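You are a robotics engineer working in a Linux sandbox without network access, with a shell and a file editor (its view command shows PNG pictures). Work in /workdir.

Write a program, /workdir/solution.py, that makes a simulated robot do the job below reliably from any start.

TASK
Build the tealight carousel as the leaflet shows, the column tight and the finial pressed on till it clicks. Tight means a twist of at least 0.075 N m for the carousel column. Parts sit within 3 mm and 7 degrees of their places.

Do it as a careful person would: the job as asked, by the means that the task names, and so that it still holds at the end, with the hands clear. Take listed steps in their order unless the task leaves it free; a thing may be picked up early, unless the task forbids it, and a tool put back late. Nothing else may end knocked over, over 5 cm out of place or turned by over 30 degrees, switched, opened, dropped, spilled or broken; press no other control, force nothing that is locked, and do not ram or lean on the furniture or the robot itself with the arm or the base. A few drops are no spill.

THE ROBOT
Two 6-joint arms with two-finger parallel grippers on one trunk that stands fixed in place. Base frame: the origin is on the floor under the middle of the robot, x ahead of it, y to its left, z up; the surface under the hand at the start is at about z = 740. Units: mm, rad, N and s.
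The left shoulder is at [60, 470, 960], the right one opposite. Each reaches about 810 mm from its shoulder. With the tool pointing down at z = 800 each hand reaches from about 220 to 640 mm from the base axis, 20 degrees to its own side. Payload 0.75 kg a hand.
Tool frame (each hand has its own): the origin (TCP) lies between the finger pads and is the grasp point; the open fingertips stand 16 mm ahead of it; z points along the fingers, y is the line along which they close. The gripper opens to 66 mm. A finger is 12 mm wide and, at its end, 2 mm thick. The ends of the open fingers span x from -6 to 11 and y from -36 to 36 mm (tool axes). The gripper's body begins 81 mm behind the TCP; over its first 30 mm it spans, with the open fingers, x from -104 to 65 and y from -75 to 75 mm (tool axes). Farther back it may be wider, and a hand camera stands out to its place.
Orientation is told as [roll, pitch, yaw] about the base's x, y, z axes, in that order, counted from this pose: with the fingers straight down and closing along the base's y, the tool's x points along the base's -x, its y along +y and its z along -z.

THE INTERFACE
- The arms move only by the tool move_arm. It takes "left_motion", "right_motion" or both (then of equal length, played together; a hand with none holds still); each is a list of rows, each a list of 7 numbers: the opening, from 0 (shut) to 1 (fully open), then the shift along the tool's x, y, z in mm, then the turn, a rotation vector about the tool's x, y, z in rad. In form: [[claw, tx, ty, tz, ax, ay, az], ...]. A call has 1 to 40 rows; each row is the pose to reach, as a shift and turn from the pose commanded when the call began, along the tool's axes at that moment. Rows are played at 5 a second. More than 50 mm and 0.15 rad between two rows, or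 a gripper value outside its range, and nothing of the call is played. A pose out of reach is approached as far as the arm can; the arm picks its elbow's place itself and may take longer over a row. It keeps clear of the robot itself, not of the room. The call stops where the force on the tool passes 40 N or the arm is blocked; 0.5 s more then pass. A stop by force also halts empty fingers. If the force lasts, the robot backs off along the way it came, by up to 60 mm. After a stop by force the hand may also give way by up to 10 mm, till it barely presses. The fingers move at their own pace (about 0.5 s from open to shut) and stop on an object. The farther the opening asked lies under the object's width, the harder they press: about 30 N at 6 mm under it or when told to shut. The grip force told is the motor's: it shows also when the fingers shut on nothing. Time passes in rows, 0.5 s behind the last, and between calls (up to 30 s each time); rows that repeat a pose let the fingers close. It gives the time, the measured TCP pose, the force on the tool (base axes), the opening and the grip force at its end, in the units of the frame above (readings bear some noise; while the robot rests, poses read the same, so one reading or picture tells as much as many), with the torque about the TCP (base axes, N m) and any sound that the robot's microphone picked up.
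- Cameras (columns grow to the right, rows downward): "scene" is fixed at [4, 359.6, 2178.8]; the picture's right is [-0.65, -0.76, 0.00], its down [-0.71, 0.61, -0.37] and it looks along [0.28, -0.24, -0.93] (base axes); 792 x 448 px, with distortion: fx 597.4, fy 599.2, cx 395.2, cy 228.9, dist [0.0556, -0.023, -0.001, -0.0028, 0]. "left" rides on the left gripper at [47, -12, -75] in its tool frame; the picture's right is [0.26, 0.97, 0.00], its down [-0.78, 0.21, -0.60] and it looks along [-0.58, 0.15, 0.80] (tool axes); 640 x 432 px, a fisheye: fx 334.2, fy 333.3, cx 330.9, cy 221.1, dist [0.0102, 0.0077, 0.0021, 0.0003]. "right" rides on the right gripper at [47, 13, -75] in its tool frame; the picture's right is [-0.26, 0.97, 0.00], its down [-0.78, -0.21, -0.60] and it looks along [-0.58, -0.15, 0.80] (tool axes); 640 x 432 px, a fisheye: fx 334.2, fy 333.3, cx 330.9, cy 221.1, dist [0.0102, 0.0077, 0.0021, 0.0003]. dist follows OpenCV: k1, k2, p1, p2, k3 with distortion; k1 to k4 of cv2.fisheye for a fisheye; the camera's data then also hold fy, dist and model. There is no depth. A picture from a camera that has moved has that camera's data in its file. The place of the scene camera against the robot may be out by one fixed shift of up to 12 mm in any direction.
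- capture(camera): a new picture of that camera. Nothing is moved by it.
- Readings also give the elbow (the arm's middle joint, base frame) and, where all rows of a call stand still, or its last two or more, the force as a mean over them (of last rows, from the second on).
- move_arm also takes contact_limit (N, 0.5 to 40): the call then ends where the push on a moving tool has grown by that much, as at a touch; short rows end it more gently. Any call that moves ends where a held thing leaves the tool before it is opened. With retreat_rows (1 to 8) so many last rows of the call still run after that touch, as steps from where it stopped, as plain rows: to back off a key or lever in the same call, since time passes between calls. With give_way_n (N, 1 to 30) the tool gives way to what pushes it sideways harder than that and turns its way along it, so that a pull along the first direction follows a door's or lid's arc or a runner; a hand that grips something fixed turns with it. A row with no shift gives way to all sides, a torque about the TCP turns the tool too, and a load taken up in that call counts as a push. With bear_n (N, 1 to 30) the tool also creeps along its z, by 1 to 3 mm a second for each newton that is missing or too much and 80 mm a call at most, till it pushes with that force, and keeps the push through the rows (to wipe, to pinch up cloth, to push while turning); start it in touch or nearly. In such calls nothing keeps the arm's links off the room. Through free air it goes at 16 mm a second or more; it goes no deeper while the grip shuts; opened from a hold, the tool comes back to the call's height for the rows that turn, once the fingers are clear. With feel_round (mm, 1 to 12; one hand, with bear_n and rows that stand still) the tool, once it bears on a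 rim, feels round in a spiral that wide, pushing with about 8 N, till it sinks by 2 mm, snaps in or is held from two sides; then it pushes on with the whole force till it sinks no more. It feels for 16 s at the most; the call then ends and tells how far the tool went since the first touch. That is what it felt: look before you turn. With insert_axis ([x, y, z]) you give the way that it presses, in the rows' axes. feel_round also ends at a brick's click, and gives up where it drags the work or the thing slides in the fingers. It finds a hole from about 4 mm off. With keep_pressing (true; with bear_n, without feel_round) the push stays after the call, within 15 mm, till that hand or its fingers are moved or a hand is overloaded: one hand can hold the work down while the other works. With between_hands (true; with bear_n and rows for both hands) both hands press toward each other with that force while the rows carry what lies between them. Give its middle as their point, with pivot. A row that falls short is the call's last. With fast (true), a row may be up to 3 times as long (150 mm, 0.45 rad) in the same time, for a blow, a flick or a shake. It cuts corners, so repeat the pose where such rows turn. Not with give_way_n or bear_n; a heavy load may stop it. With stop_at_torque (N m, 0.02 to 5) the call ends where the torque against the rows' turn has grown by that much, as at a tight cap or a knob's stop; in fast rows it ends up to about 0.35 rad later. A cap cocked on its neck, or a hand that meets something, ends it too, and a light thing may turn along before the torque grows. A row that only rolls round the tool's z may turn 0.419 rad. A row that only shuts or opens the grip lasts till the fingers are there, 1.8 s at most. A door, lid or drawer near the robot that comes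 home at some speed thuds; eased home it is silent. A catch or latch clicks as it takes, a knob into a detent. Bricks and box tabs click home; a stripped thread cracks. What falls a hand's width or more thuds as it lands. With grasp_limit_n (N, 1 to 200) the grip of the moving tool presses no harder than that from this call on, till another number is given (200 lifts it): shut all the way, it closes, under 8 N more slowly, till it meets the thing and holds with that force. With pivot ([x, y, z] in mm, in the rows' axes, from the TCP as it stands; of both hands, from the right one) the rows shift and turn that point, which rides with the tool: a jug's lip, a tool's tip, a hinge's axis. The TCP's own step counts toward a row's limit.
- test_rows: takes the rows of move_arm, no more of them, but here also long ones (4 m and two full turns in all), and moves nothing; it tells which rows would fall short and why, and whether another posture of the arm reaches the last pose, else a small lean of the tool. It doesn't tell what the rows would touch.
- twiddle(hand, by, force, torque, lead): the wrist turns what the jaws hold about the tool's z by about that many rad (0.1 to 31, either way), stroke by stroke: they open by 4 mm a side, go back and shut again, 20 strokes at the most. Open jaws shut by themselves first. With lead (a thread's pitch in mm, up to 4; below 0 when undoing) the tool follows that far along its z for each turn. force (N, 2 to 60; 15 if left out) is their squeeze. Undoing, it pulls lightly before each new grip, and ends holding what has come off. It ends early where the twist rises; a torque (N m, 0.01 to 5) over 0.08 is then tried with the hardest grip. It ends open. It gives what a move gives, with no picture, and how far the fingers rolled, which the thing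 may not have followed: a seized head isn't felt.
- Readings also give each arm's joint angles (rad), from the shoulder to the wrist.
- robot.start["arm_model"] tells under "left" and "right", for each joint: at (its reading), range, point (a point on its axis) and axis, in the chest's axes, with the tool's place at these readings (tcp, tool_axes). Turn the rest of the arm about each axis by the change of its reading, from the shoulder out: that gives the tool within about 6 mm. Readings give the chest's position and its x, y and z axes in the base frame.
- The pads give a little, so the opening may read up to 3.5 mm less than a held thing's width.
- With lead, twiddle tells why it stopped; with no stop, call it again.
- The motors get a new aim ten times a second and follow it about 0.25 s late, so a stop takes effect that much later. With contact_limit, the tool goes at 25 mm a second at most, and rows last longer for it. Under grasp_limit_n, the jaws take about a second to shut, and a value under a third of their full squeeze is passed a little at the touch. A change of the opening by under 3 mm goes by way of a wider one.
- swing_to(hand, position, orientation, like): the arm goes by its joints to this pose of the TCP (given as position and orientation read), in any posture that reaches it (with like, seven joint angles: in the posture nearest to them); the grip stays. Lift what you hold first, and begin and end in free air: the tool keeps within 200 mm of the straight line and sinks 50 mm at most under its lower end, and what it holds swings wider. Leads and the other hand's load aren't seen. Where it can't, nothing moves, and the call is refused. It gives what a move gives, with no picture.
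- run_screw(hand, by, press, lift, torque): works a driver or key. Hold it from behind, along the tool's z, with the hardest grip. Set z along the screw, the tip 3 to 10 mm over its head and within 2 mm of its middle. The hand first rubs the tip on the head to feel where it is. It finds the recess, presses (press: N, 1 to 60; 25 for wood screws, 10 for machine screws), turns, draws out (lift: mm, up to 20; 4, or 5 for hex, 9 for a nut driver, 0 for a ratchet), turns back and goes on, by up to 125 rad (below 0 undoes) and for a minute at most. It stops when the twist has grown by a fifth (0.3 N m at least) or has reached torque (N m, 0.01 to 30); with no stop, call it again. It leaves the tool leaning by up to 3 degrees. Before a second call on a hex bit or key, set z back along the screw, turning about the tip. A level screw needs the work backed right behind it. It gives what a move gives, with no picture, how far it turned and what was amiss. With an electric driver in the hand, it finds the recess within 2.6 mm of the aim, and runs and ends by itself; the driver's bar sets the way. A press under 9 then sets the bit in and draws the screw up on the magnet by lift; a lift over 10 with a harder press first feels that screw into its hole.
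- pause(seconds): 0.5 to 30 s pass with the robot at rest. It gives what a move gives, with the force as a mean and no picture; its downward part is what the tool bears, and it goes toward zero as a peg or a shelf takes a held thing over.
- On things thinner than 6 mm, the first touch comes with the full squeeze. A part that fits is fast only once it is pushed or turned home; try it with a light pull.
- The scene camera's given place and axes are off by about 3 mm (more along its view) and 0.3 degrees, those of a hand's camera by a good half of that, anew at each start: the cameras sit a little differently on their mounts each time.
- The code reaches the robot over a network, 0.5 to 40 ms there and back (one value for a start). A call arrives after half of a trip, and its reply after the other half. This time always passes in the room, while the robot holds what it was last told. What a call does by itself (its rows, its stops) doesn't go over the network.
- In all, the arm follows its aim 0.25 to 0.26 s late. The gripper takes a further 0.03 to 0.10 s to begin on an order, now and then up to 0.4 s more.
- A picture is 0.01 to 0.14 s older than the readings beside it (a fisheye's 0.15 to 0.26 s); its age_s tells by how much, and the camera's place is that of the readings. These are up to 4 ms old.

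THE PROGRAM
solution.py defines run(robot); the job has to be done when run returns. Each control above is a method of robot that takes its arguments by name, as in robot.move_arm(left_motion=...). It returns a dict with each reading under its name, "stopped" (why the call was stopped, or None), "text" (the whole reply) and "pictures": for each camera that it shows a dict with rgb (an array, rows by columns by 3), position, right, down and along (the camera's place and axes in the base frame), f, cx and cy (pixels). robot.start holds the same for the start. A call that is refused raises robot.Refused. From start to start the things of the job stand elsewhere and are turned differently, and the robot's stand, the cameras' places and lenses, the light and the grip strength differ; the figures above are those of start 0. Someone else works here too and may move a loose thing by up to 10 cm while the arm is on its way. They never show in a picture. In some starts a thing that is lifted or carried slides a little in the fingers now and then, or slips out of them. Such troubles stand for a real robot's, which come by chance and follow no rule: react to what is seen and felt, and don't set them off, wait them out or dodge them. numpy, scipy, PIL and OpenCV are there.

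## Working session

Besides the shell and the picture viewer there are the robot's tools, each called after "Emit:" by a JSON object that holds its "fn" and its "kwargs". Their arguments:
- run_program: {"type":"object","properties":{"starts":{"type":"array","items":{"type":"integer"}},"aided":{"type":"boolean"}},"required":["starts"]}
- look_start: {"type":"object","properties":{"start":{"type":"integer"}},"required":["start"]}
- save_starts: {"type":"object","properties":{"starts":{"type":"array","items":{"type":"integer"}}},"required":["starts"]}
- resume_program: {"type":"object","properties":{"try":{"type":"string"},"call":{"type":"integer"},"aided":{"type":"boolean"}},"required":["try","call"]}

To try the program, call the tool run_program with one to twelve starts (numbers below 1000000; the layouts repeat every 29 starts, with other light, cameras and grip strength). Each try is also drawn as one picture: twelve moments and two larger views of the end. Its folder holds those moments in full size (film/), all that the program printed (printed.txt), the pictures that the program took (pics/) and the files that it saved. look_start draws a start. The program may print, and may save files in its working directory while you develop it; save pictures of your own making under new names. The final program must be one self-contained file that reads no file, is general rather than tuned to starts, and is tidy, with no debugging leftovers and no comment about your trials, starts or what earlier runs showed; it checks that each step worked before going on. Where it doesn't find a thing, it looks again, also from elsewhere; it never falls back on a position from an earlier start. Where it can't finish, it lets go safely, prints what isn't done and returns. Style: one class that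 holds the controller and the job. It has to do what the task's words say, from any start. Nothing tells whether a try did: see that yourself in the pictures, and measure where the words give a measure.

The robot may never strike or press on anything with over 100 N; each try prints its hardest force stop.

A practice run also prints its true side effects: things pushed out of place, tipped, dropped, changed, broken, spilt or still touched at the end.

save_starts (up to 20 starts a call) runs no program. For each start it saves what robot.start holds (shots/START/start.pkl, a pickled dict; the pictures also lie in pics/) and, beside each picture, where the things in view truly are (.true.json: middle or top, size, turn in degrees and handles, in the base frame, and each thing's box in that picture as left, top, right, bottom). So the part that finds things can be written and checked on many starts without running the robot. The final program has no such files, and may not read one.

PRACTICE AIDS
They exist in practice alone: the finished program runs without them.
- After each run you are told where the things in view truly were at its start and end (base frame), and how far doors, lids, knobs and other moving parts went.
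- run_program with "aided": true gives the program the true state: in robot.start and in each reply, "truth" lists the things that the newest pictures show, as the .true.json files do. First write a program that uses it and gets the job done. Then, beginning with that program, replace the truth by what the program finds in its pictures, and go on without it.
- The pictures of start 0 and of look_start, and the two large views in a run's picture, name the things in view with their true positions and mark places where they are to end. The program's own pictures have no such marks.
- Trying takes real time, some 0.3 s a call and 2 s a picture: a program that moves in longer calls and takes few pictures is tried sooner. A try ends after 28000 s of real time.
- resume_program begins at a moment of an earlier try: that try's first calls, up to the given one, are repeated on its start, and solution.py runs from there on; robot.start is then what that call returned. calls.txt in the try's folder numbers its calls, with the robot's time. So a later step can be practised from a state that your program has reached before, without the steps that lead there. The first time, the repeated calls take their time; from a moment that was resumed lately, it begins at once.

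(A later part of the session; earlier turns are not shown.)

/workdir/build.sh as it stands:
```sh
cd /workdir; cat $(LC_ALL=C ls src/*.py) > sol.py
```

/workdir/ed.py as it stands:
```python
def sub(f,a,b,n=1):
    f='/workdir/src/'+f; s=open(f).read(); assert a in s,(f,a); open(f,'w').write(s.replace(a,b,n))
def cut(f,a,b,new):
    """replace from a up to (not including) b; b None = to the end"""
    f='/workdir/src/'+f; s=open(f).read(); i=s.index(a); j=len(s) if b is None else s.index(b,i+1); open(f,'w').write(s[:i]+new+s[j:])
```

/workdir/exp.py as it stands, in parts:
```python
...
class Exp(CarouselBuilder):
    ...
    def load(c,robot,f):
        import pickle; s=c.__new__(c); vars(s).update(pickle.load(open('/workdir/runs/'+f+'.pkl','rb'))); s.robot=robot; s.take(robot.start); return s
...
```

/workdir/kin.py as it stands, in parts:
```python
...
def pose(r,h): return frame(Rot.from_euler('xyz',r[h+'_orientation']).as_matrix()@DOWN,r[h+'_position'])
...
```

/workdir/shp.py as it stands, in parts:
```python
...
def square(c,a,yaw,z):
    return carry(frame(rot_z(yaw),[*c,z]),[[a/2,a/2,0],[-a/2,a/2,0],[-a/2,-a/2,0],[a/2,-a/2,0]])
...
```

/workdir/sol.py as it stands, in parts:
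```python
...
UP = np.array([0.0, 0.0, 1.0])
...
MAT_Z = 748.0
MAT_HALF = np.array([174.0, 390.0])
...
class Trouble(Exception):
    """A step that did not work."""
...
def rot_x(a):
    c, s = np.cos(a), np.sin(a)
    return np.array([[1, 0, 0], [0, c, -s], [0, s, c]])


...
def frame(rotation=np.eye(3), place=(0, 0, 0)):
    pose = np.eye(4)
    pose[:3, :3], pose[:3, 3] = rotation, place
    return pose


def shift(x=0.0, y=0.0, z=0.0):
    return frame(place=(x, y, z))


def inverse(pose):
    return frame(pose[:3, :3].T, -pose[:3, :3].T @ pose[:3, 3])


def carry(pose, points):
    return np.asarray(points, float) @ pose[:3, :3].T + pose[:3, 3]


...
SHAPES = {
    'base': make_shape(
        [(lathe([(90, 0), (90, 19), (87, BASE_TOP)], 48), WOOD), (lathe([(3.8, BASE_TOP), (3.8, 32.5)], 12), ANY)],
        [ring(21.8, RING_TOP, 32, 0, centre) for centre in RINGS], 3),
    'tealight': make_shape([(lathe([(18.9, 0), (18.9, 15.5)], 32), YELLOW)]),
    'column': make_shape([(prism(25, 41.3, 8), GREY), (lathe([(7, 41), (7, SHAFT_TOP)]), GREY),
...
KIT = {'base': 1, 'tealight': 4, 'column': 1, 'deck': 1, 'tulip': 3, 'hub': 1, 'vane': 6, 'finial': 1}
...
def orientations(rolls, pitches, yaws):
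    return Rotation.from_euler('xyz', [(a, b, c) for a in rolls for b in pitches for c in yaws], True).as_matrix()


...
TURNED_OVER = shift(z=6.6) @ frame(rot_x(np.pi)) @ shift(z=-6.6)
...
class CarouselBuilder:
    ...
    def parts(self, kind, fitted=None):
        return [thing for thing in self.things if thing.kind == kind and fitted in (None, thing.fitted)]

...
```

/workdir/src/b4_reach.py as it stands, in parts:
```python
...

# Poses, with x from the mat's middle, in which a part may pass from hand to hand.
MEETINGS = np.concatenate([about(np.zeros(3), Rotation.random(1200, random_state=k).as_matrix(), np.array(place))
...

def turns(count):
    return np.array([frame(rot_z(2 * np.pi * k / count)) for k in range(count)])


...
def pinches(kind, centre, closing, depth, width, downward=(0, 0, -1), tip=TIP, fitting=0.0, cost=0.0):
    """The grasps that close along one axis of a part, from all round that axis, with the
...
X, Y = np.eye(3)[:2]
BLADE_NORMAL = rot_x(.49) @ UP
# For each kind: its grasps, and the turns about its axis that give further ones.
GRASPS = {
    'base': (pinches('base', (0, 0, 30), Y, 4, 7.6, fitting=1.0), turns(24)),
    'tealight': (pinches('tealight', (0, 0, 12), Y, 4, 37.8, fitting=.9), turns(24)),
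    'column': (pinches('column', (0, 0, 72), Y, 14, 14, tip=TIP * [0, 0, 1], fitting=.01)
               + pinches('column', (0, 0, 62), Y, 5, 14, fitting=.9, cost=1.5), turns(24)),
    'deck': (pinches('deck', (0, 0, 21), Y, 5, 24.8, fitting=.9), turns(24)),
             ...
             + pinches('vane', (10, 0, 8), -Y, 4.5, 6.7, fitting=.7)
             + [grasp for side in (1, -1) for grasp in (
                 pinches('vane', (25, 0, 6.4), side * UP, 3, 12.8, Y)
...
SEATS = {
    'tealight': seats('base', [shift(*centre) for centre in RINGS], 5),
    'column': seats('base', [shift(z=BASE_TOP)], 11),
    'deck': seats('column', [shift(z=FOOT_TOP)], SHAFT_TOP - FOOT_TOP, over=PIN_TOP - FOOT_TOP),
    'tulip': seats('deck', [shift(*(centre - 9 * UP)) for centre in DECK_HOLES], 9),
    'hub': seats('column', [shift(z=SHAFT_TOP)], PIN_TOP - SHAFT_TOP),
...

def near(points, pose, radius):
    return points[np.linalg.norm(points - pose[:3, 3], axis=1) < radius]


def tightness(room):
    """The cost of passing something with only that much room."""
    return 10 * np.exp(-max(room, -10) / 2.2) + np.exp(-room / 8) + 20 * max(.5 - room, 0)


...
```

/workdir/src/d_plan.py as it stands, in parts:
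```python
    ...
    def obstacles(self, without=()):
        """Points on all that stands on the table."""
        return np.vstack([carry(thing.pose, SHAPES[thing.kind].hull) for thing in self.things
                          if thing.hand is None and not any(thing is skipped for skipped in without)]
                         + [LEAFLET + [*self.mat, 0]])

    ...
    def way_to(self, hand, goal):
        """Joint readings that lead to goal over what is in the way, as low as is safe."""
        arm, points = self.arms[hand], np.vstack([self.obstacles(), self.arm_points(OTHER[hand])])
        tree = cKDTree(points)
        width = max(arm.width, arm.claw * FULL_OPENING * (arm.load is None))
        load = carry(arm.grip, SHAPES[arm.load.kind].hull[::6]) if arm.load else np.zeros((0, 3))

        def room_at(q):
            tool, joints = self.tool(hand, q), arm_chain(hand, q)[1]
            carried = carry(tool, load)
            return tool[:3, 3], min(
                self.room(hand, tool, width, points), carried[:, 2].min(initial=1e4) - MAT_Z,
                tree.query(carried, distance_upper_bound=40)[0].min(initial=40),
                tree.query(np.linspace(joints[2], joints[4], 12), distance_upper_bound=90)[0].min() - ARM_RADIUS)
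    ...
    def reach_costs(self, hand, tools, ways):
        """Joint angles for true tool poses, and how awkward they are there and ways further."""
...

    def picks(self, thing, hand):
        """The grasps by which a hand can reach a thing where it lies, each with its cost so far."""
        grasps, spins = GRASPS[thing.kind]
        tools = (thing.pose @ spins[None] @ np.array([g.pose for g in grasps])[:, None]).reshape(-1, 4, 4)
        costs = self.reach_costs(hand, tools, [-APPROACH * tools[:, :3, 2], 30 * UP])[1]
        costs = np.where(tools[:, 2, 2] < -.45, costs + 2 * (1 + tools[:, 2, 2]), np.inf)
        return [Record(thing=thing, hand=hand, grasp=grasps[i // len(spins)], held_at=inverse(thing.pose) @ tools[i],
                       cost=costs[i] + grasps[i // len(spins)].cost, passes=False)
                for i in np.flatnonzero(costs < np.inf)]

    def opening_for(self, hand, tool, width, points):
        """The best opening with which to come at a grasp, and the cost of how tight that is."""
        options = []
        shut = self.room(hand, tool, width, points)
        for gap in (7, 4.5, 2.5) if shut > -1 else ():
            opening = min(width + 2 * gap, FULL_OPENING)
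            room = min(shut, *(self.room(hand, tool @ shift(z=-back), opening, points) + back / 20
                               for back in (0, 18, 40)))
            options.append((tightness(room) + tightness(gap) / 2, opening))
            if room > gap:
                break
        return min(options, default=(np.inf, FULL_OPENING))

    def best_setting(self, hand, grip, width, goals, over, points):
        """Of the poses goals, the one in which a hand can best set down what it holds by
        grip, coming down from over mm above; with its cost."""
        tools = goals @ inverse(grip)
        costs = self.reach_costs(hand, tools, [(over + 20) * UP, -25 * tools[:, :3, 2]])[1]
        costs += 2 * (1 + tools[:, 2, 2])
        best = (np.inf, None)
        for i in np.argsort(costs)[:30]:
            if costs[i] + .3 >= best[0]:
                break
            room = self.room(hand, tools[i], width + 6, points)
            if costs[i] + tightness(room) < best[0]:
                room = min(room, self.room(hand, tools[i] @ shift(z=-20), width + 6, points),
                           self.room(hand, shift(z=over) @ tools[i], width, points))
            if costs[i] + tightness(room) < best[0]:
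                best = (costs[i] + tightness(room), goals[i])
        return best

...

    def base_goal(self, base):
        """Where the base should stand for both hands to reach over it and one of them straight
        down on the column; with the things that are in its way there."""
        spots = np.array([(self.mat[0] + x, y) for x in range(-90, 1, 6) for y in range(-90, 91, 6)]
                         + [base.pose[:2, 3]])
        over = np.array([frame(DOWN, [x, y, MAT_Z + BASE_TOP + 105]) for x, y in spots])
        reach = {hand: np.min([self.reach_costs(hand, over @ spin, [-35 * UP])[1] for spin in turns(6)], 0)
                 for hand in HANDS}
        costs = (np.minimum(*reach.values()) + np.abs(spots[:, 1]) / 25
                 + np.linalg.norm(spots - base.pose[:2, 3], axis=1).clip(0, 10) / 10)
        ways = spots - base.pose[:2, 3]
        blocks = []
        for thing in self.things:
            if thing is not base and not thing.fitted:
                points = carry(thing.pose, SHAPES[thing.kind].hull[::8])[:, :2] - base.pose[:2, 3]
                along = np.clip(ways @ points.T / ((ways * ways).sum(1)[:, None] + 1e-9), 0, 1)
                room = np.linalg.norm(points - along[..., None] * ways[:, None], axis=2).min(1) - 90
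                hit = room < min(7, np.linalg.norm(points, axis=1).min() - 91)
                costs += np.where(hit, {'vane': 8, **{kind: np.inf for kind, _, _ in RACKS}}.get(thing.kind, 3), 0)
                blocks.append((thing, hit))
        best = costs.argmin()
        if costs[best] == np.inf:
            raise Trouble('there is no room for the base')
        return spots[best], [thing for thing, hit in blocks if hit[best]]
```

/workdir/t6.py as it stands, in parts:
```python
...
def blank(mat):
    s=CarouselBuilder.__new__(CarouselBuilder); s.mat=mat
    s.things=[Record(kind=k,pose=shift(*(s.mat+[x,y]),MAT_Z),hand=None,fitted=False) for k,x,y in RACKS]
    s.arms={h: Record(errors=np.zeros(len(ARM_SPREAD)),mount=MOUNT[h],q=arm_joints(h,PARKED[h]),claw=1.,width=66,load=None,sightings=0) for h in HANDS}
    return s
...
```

```bash
cd /workdir && cp src/d_plan.py v/d_plan_handover.txt && python3 - <<'E'
from ed import *
cut('b4_reach.py','# Poses, with x from','def turns','''RELAY_COST = 7.0


''')
sub('b4_reach.py','def near(points','''# The poses in which a part may be put on the ground, the most useful first: a vane lies on its
# blade or on one of its sides.
ON_SIDE = frame(orientations([-87], [-13], [0])[0], [-41, 0, 4.7])
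RESTS = {kind: [np.eye(4)] for kind in KIT}
RESTS['vane'] = [frame(orientations([-32], [11.3], [0])[0], [-41, 0, 13.4]), ON_SIDE, ON_SIDE @ TURNED_OVER]
NOTHING = np.zeros((0, 3))


def near(points''')
cut('d_plan.py','    def best_setting','    def base_goal','''    def best_setting(self, hand, grip, width, goals, over, points, later=0.0):
        """Of the poses goals, which cost so much later, the one in which a hand can best put what
        it holds by grip, coming down from over mm above; with its cost."""
        tools = goals @ inverse(grip)
        costs = self.reach_costs(hand, tools, [(over + 20) * UP, -25 * tools[:, :3, 2]])[1]
        costs += 2 * (1 + tools[:, 2, 2]) + later
        best = (np.inf, None)
        for i in np.argsort(costs)[:30]:
            if costs[i] + .3 >= best[0]:
                break
            room = self.room(hand, tools[i], width + 6, points)
            if costs[i] + tightness(room) < best[0]:
                room = min(room, self.room(hand, tools[i] @ shift(z=-20), width + 6, points),
                           self.room(hand, shift(z=over) @ tools[i], width, points))
            if costs[i] + tightness(room) < best[0]:
                best = (costs[i] + tightness(room), goals[i])
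        return best

    def best_pick(self, things, uses, limit=70.0):
        """The cheapest grasp of any of the things. uses holds, for each hand and grasp that is
        of use, what is done with it and what that costs."""
        options = [pick for thing in things for hand in HANDS for pick in self.picks(thing, hand, uses[hand])]
        points, best = {id(thing): near(self.obstacles([thing]), thing.pose, 330) for thing in things}, None
        for pick in sorted(options, key=lambda option: option.cost):
            if pick.cost + 1 >= limit:
                break
            tight, pick.opening = self.opening_for(pick.hand, pick.thing.pose @ pick.held_at, pick.grasp.width,
                                                   points[id(pick.thing)])
            pick.cost += tight
            if pick.cost < limit:
                best, limit = pick, pick.cost
        if best is None:
            raise Trouble(f'no {things[0].kind} can be grasped' if things else 'a part is not found')
        return best

    def free_seats(self, kind):
        """The poses that a further part of this kind may take in the carousel."""
        seat = SEATS[kind]
        places = [place for place in self.parts(seat.host)[0].pose @ seat.places
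                  if all(np.linalg.norm(part.pose[:3, 3] - place[:3, 3]) > 9 for part in self.parts(kind, True))]
        return (np.array(places)[:, None] @ seat.spins).reshape(-1, 4, 4)

    def fittings(self, kind):
        """For each hand, the grasps by which it can fit a part of this kind."""
        goals = self.free_seats(kind)
        points = near(self.obstacles(), goals[0] @ shift(z=80), 330)
        return {hand: [Record(grasp=grasp, goals=None, cost=self.best_setting(
            hand, inverse(grasp.pose), grasp.width, goals, SEATS[kind].over, points)[0])
            for grasp in GRASPS[kind][0] if grasp.fits] for hand in HANDS}

    def relays(self, kind, uses, kept_free=()):
        """Adds to uses the grasps by which a hand can lay a part down where and how it can be
        picked up for one of them. The discs kept_free stay free."""
        breadth = np.linalg.norm(carry(RESTS[kind][0], SHAPES[kind].corners)[:, :2], axis=1).max()
        spots = self.free_spots(breadth, kept_free)
        points, yaws = self.obstacles(), turns(12)
        laid = {hand: [] for hand in HANDS}
        for rest in RESTS[kind] if len(spots) else ():
            poses, later = (spots[:, None] @ yaws @ rest).reshape(-1, 4, 4), np.full((len(spots), len(yaws)), np.inf)
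            for hand, use in ((hand, use) for hand in HANDS for use in uses[hand] + laid[hand] if use.cost < 40):
                tools = poses @ use.grasp.pose
                if tools[0, 2, 2] < -.45:
                    cost = self.reach_costs(hand, tools, [-use.grasp.approach * tools[:, :3, 2]])[1]
                    cost += (use.cost + use.grasp.cost + 2 * (1 + tools[0, 2, 2])
                             + self.opening_for(hand, tools[0], use.grasp.width, NOTHING)[0])
                    later = np.minimum(later, cost.reshape(later.shape))
            later = (later if kind == 'vane' else later.min(1, keepdims=True) + np.zeros(len(yaws))).ravel()
            for hand, grasp in ((hand, grasp) for hand in HANDS for grasp in GRASPS[kind][0]):
                for fall in (0, 7, 14, 21, 28) if kind == 'vane' else (0,):
                    goals = shift(z=fall) @ poses
                    tool = goals[0] @ grasp.pose
                    if tool[2, 2] < -.3 and self.room(hand, tool, grasp.width + 14, NOTHING) > 4:
                        cost = self.best_setting(hand, inverse(grasp.pose), grasp.width, goals, 10, points, later)[0]
                        laid[hand].append(Record(grasp=grasp, goals=goals, later=later,
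                                                 cost=RELAY_COST + cost + fall / 10))
                        break
        return laid

    def free_spots(self, radius, kept_free):
        """Up to 40 level poses on the mat for a thing of that radius, those with most room."""
        spots = self.mat + np.mgrid[-140:141:35, -300:301:40].reshape(2, -1).T
        room = cKDTree(self.obstacles()[:, :2]).query(spots)[0] - radius
        for centre, reach in kept_free:
            room = np.minimum(room, np.linalg.norm(spots - centre, axis=1) - reach - radius)
        room *= (np.abs(spots - self.mat) < MAT_HALF - radius - 8).all(1)
        return np.array([shift(*spots[i], MAT_Z) for i in np.argsort(-room)[:40] if room[i] > 15]).reshape(-1, 4, 4)

    def plan_pick(self, kind):
        """The best pick of a loose part of this kind: to fit it, or else to lay it down better."""
        uses, loose = self.fittings(kind), self.parts(kind, False)
        try:
            return self.best_pick(loose, uses, 2 * RELAY_COST + 2)
        except Trouble:
            laid = self.relays(kind, uses)
            return self.best_pick(loose, {hand: uses[hand] + laid[hand] for hand in HANDS})

''')
cut('d_plan.py','    def picks(','    def opening_for','''    def picks(self, thing, hand, uses):
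        """The ways in which a hand can reach a thing where it lies, for one of these uses."""
        found, spins = [], GRASPS[thing.kind][1]
        for use in uses:
            tools = thing.pose @ spins @ use.grasp.pose
            if use.cost < np.inf and tools[:, 2, 2].min() < -.45:
                costs = self.reach_costs(hand, tools, [-use.grasp.approach * tools[:, :3, 2], 30 * UP])[1]
                costs += use.cost + use.grasp.cost + 2 * (1 + tools[:, 2, 2])
                found += [Record(thing=thing, hand=hand, use=use, grasp=use.grasp, held_at=spins[i] @ use.grasp.pose,
                                 cost=costs[i]) for i in np.flatnonzero((costs < np.inf) & (tools[:, 2, 2] < -.45))]
        return found

''')
sub('d_plan.py','''        """Adds to uses the grasps by which a hand can lay a part down where and how it can be
        picked up for one of them. The discs kept_free stay free."""''','''        """The grasps by which a hand can lay a part down so that it can be picked up for one of
        these uses. The discs kept_free stay free."""''')
sub('d_plan.py',"for x in range(-90, 1, 6)","for x in range(-102, 1, 6)")
sub('d_plan.py',"costs = (np.minimum(*reach.values()) + np.abs(spots[:, 1]) / 25","costs = (np.minimum(*reach.values()) + np.abs(spots[:, 1]) / 25 + (spots[:, 0] - 360).clip(0) / 25\n                 + (self.mat[0] - 84 - spots[:, 0]).clip(0) / 20")
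sub('d_plan.py',"""        load = carry(arm.grip, SHAPES[arm.load.kind].hull[::6]) if arm.load else np.zeros((0, 3))""","""        load = carry(arm.grip, SHAPES[arm.load.kind].hull[::6]) if arm.load else NOTHING""")
E
sh build.sh; cat > t7.py <<'E'
from t6 import *
for k in map(int,sys.argv[1:]):
    mat,things=pickle.load(open('v/stock%d.pkl'%k,'rb')); s=blank(mat); s.things=things; b=s.parts('base')[0]; t0=time.time()
    g,bl=s.base_goal(b); out=['%d mat %s base %s %s'%(k,mat.round(),g.round(),[t.kind for t in bl])]
    for j,t in enumerate(bl): t.pose=shift(mat[0]+80,-60*j,748)
    b.pose[:2,3]=g; b.fitted=True
    for kind in list(KIT)[1:]:
        line=kind[:2]; n=0
        while s.parts(kind,False) and s.parts(SEATS[kind].host) and n<16:
            n+=1
            try: p=s.plan_pick(kind)
            except Trouble: line+=' NONE(%s)'%[(t.pose[:3,3].round(),round(np.degrees(np.arctan2(t.pose[2,1],t.pose[2,2])))) for t in s.parts(kind,False)]; break
            t=p.thing; u=p.use; roll=np.degrees(np.arctan2(t.pose[2,1],t.pose[2,2]))
            if u.goals is None:
                c,goal=s.best_setting(p.hand,inverse(p.grasp.pose),p.grasp.width,s.free_seats(kind),SEATS[kind].over,s.obstacles([t])); t.fitted=True
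                if kind=='hub': goal=frame(np.eye(3),goal[:3,3])
            else:
                c,goal=s.best_setting(p.hand,inverse(p.grasp.pose),p.grasp.width,u.goals,10,s.obstacles([t]),u.later); fall=carry(goal,SHAPES[kind].corners)[:,2].min()-748; goal=shift(z=-fall)@goal
            if kind=='vane' or p.cost>8 or u.goals is not None: line+=' %s%.0f'%(p.hand[0].upper(),p.cost)+('@%.0f'%roll if kind=='vane' else '')+('' if u.goals is None else '>w%.0ff%.0f'%(p.grasp.width,fall))
            t.pose=goal
        if len(line)>2: out.append(line)
    print(' | '.join(out),'%.0fs'%(time.time()-t0),flush=True)
E
(timeout 500 python3 t7.py 0 1 2 3 4 5 > v/o1.txt 2>&1 & timeout 500 python3 t7.py 6 7 8 9 11 > v/o2.txt 2>&1; wait; cat v/o1.txt v/o2.txt)
```

```text
0 mat [449.  13.] base [389. -12.] [] | va R5@-21 L8@-2 L8@-32 L18@-88>w13f28 L5@-32 R19@-88>w13f28 R5@-32 R30@-110>w1f0 R19@-87>w13f28 R6@-32 13s
1 mat [451.  -7.] base [361.   0.] ['deck'] | tu R14 | va L4@-0 R4@-33 R6@-32 L17@-86>w13f21 L4@-32 R19@-86>w13f28 R5@-32 L19@-87>w13f21 L6@-32 12s
2 mat [502.  -5.] base [454.  36.] ['tealight'] | te L15 | tu R8 | va R4@-0 L6@-31 L8@-2 L34@-87>w1f0 L23@-87>w13f21 R41@-30>w7f-0 R33@-32 NONE([(array([578., 175., 761.]), -32), (array([385., -94., 753.]), -86)]) 13s
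3 mat [458. -90.] base [368. -12.] ['tealight'] | te L12 | va R4@-4 R4@-31 L5@-33 L10@-40 L38@-54>w13f0 L23@-87>w13f21 R7@-32 NONE([(array([ 351., -356.,  762.]), -28)]) 14s
4 mat [490.   7.] base [388.  -6.] ['tealight'] | te R11 | va R3@4 L4@0 R5@-30 NONE([(array([ 625., -403.,  753.]), -31), (array([409., 426., 752.]), 140), (array([523., 428., 752.]), 139)]) 6s
5 mat [502. -42.] base [430.  30.] [] | va R7@-11 L7@-1 R11@-2 R22@-87>w13f28 R8@-32 L24@-87>w13f21 R11@-32 L24@-88>w13f28 L8@-32 11s
6 mat [458. -50.] base [374. -12.] [] | va L5@-32 R5@-32 L8@-1 L8@-21 R10@-39 R19@-87>w13f21 R16@-32>w7f-0 R6@-32 9s
7 mat [457.   4.] base [373. -36.] ['tealight'] | te R10 | tu L8 | va L4@0 R4@-33 R7@-1 L8@-1 L22@-87>w13f28 L7@-32 NONE([(array([ 614., -323.,  762.]), -34)]) 10s
8 mat [446.  -1.] base [392. -12.] [] | va R4@-19 L5@-34 L8@-29 L18@-85>w13f21 L4@-32 L32@-86>w1f0 L21@-87>w13f21 L8@-32 NONE([(array([ 261., -125.,  751.]), -37)]) 15s
9 mat [454.  10.] base [370.  72.] [] | te R11 | va L4@-32 R6@-27 R19@-86>w13f21 R17@-32>w7f-0 R17@-32>w7f-0 R17@-32>w7f-0 R17@-32>w7f-0 R17@-32>w7f-0 R17@-32>w7f-0 R17@-32>w7f-0 R17@-32>w7f-0 R17@-32>w7f-0 R17@-32>w7f-0 R17@-32>w7f-0 R17@-32>w7f-0 R17@-32>w7f-0 44s
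11 mat [506. -44.] base [416. -54.] ['tealight'] | te L9 R13 | va L5@-29 R7@-29 R10@-46 L23@4>w7f-0 L9@-32 NONE([(array([ 665., -396.,  760.]), -36), (array([441., 197., 761.]), -33)]) 8s
```

```bash
cd /workdir && python3 - <<'E'
from ed import *
cut('b4_reach.py','# The poses in which a part may','NOTHING =','''def lying_vane(roll, pitch):
    pose = frame(orientations([roll], [pitch], [0])[0], [-41, 0, 0])
    return shift(z=-carry(pose, SHAPES['vane'].corners)[:, 2].min()) @ pose


# The poses in which a part may be laid down, the most useful first, each with those from which it
# falls into that pose: a vane lies on its blade or on one of its sides.
RESTS = {kind: [[np.eye(4)]] for kind in KIT}
RESTS['vane'] = [[lying_vane(-32, 11.3), lying_vane(-43, 4), lying_vane(-15, 3), lying_vane(0, 3)],
                 [lying_vane(-87, -13)], [lying_vane(93, -13), lying_vane(75, -13)]]
''')
cut('b4_reach.py',"             + [grasp for side in (1, -1) for grasp in (","}\n","""             + [grasp for roll in np.radians([30, 60, 90, 120, 150, 210, 240, 270, 300, 330]) for grasp in pinches(
                 'vane', (18, 0, 6.4), rot_x(roll) @ Y, 3, np.abs(rot_x(roll) @ Y) @ [0, 6.7, 12.8], rot_x(roll) @ UP,
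                 cost=3 * abs(np.sin(2 * roll)))], turns(1)),
""")
sub('b4_reach.py',"BLADE_NORMAL = rot_x(.49) @ UP\n","")
sub('d_plan.py',"RESTS[kind][0], SHAPES","RESTS[kind][0][0], SHAPES")
sub('d_plan.py',"for rest in RESTS[kind] if len(spots) else ():\n            poses, later = (spots[:, None] @ yaws @ rest).reshape(-1, 4, 4), np.full((len(spots), len(yaws)), np.inf)",
"poses = (spots[:, None] @ yaws).reshape(-1, 4, 4)\n        for rests in RESTS[kind] if len(spots) else ():\n            later = np.full((len(spots), len(yaws)), np.inf)")
sub('d_plan.py',"tools = poses @ use.grasp.pose\n                if tools[0, 2, 2] < -.45:","tools = poses @ (rests[0] @ use.grasp.pose)\n                if tools[0, 2, 2] < -.45:")
cut('d_plan.py',"            for hand, grasp in ((hand, grasp) for hand","        return laid",'''            for grasp in GRASPS[kind][0]:
                falls = [(fall / 8 + 3 * tool[2, 2], shift(z=fall) @ rest)
                         for rest in rests for tool in [poses[0] @ rest @ grasp.pose] if tool[2, 2] < -.3
                         for fall in ((0, 7, 14, 21, 28) if kind == 'vane' else (0,))
                         if self.room('left', shift(z=fall) @ tool, grasp.width + 14, NOTHING) > 4]
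                for hand in HANDS if falls else ():
                    cost, release = min(falls, key=lambda option: option[0])
                    cost += self.best_setting(hand, inverse(grasp.pose), grasp.width, poses @ release, 10, points, later)[0]
                    laid[hand].append(Record(grasp=grasp, goals=poses @ release, later=later, cost=RELAY_COST + 3 + cost))
''')
sub('d_plan.py',"def plan_pick(self, kind):","def plan_pick(self, kind, limit):")
sub('d_plan.py',"self.best_pick(loose, uses, 2 * RELAY_COST + 2)","self.best_pick(loose, uses, limit)")
sub('d_plan.py','to fit it, or else to lay it down better."""','to fit it if that costs under limit, or else\n        to lay it down better."""')
sub('d_plan.py',"np.abs(spots[:, 1]) / 25 + (spots[:, 0] - 360).clip(0) / 25\n","np.square((np.hypot(spots[:, 0] - 60, 470 + np.abs(spots[:, 1])) - 555).clip(0) / 25)\n")
E
sed -i 's/s.plan_pick(kind)/s.plan_pick(kind,16+8*m)/; s/n=0$/n=m=0/; s/t.fitted=True$/t.fitted=True; m=0/; s/goal=shift(z=-fall)@goal/m+=1; r=np.degrees(np.arctan2(goal[2,1],goal[2,2])); rest=RESTS[kind][0 if -50<r<10 else 1 if r<0 else 2][0]; goal=frame(rot_z(np.arctan2(goal[1,0],goal[0,0])),[*carry(goal,[41*(kind=="vane"),0,0])[:2],748])@rest/' t7.py
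sh build.sh; (timeout 500 python3 t7.py 0 1 2 3 4 5 > v/o1.txt 2>&1 & timeout 500 python3 t7.py 6 7 8 9 11 > v/o2.txt 2>&1; wait; cat v/o1.txt v/o2.txt)
```

```text
0 mat [449.  13.] base [389. -12.] [] | va R5@-21 L8@-2 L8@-32 L17@-88>w13f7 L5@-32 R17@-88>w13f7 R4@-32 R32@-110>w14f7 R21@-87>w13f14 R6@-32 24s
1 mat [451.  -7.] base [367.   0.] ['deck'] | tu R14 | va L4@-0 R4@-33 R7@-32 L16@-86>w13f7 L4@-32 L18@-87>w13f7 L6@-32 R20@-86>w13f7 R6@-32 19s
2 mat [502.  -5.] base [400.  -6.] ['tealight', 'vane'] | te R12 | va R3@-0 R4@-30 L6@-31 L8@-2 R21@0>w7f0 R6@-32 L33@-87>w13f0 L25@-87>w13f7 L8@-32 20s
3 mat [458. -90.] base [374. -12.] ['tealight'] | te L12 | va R5@-4 R4@-31 L5@-33 L10@-40 L27@-54>w13f21 L20@-32>w7f0 L7@-32 NONE([(array([ 351., -356.,  762.]), -28)]) 25s
4 mat [490.   7.] base [388.   0.] ['tealight'] | te R11 | va R3@4 L4@0 R5@-30 R16@-31>w12f0 R5@-32 NONE([(array([409., 426., 752.]), 140), (array([523., 428., 752.]), 139)]) 14s
5 mat [502. -42.] base [406. -18.] ['tealight'] | te R12 | va R4@-11 R8@-2 L8@-1 R19@-87>w13f7 R4@-32 L19@-88>w14f0 L15@-32 L41@-87>w14f0 L10@-32 20s
6 mat [458. -50.] base [374. -12.] [] | va L5@-32 R5@-32 L8@-1 L8@-21 R10@-39 R18@-87>w13f7 R16@-32>w7f0 R6@-32 16s
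7 mat [457.   4.] base [385. -24.] ['tealight'] | te R10 | tu L8 | va L4@0 R4@-33 R7@-1 L8@-1 R17@-34>w14f0 R4@-32 L21@-87>w13f7 L8@-32 15s
8 mat [446.  -1.] base [392.  -6.] [] | va R4@-19 L5@-34 L8@-29 L16@-85>w13f7 L4@-32 R18@-37>w14f0 R4@-32 NONE([(array([317.,  73., 753.]), -86)]) 21s
9 mat [454.  10.] base [406.  24.] [] | te R10 | va L5@-32 R5@-27 L17@-87>w13f7 L4@-32 L17@-87>w13f7 L5@-32 R21@-86>w13f7 R17@-32>w12f0 R6@-32 R25@-87>w13f7 R9@-32 29s
11 mat [506. -44.] base [404. -54.] ['tealight'] | te L9 R13 | va L5@-29 R7@-29 R10@-46 R17@-36>w14f0 R4@-32 L32@4>w12f0 L50@-32>w12f0 L34@-32 L50@-33>w14f7 L48@-87>w14f7 NONE([(array([555., -21., 753.]), -87)]) 33s
```

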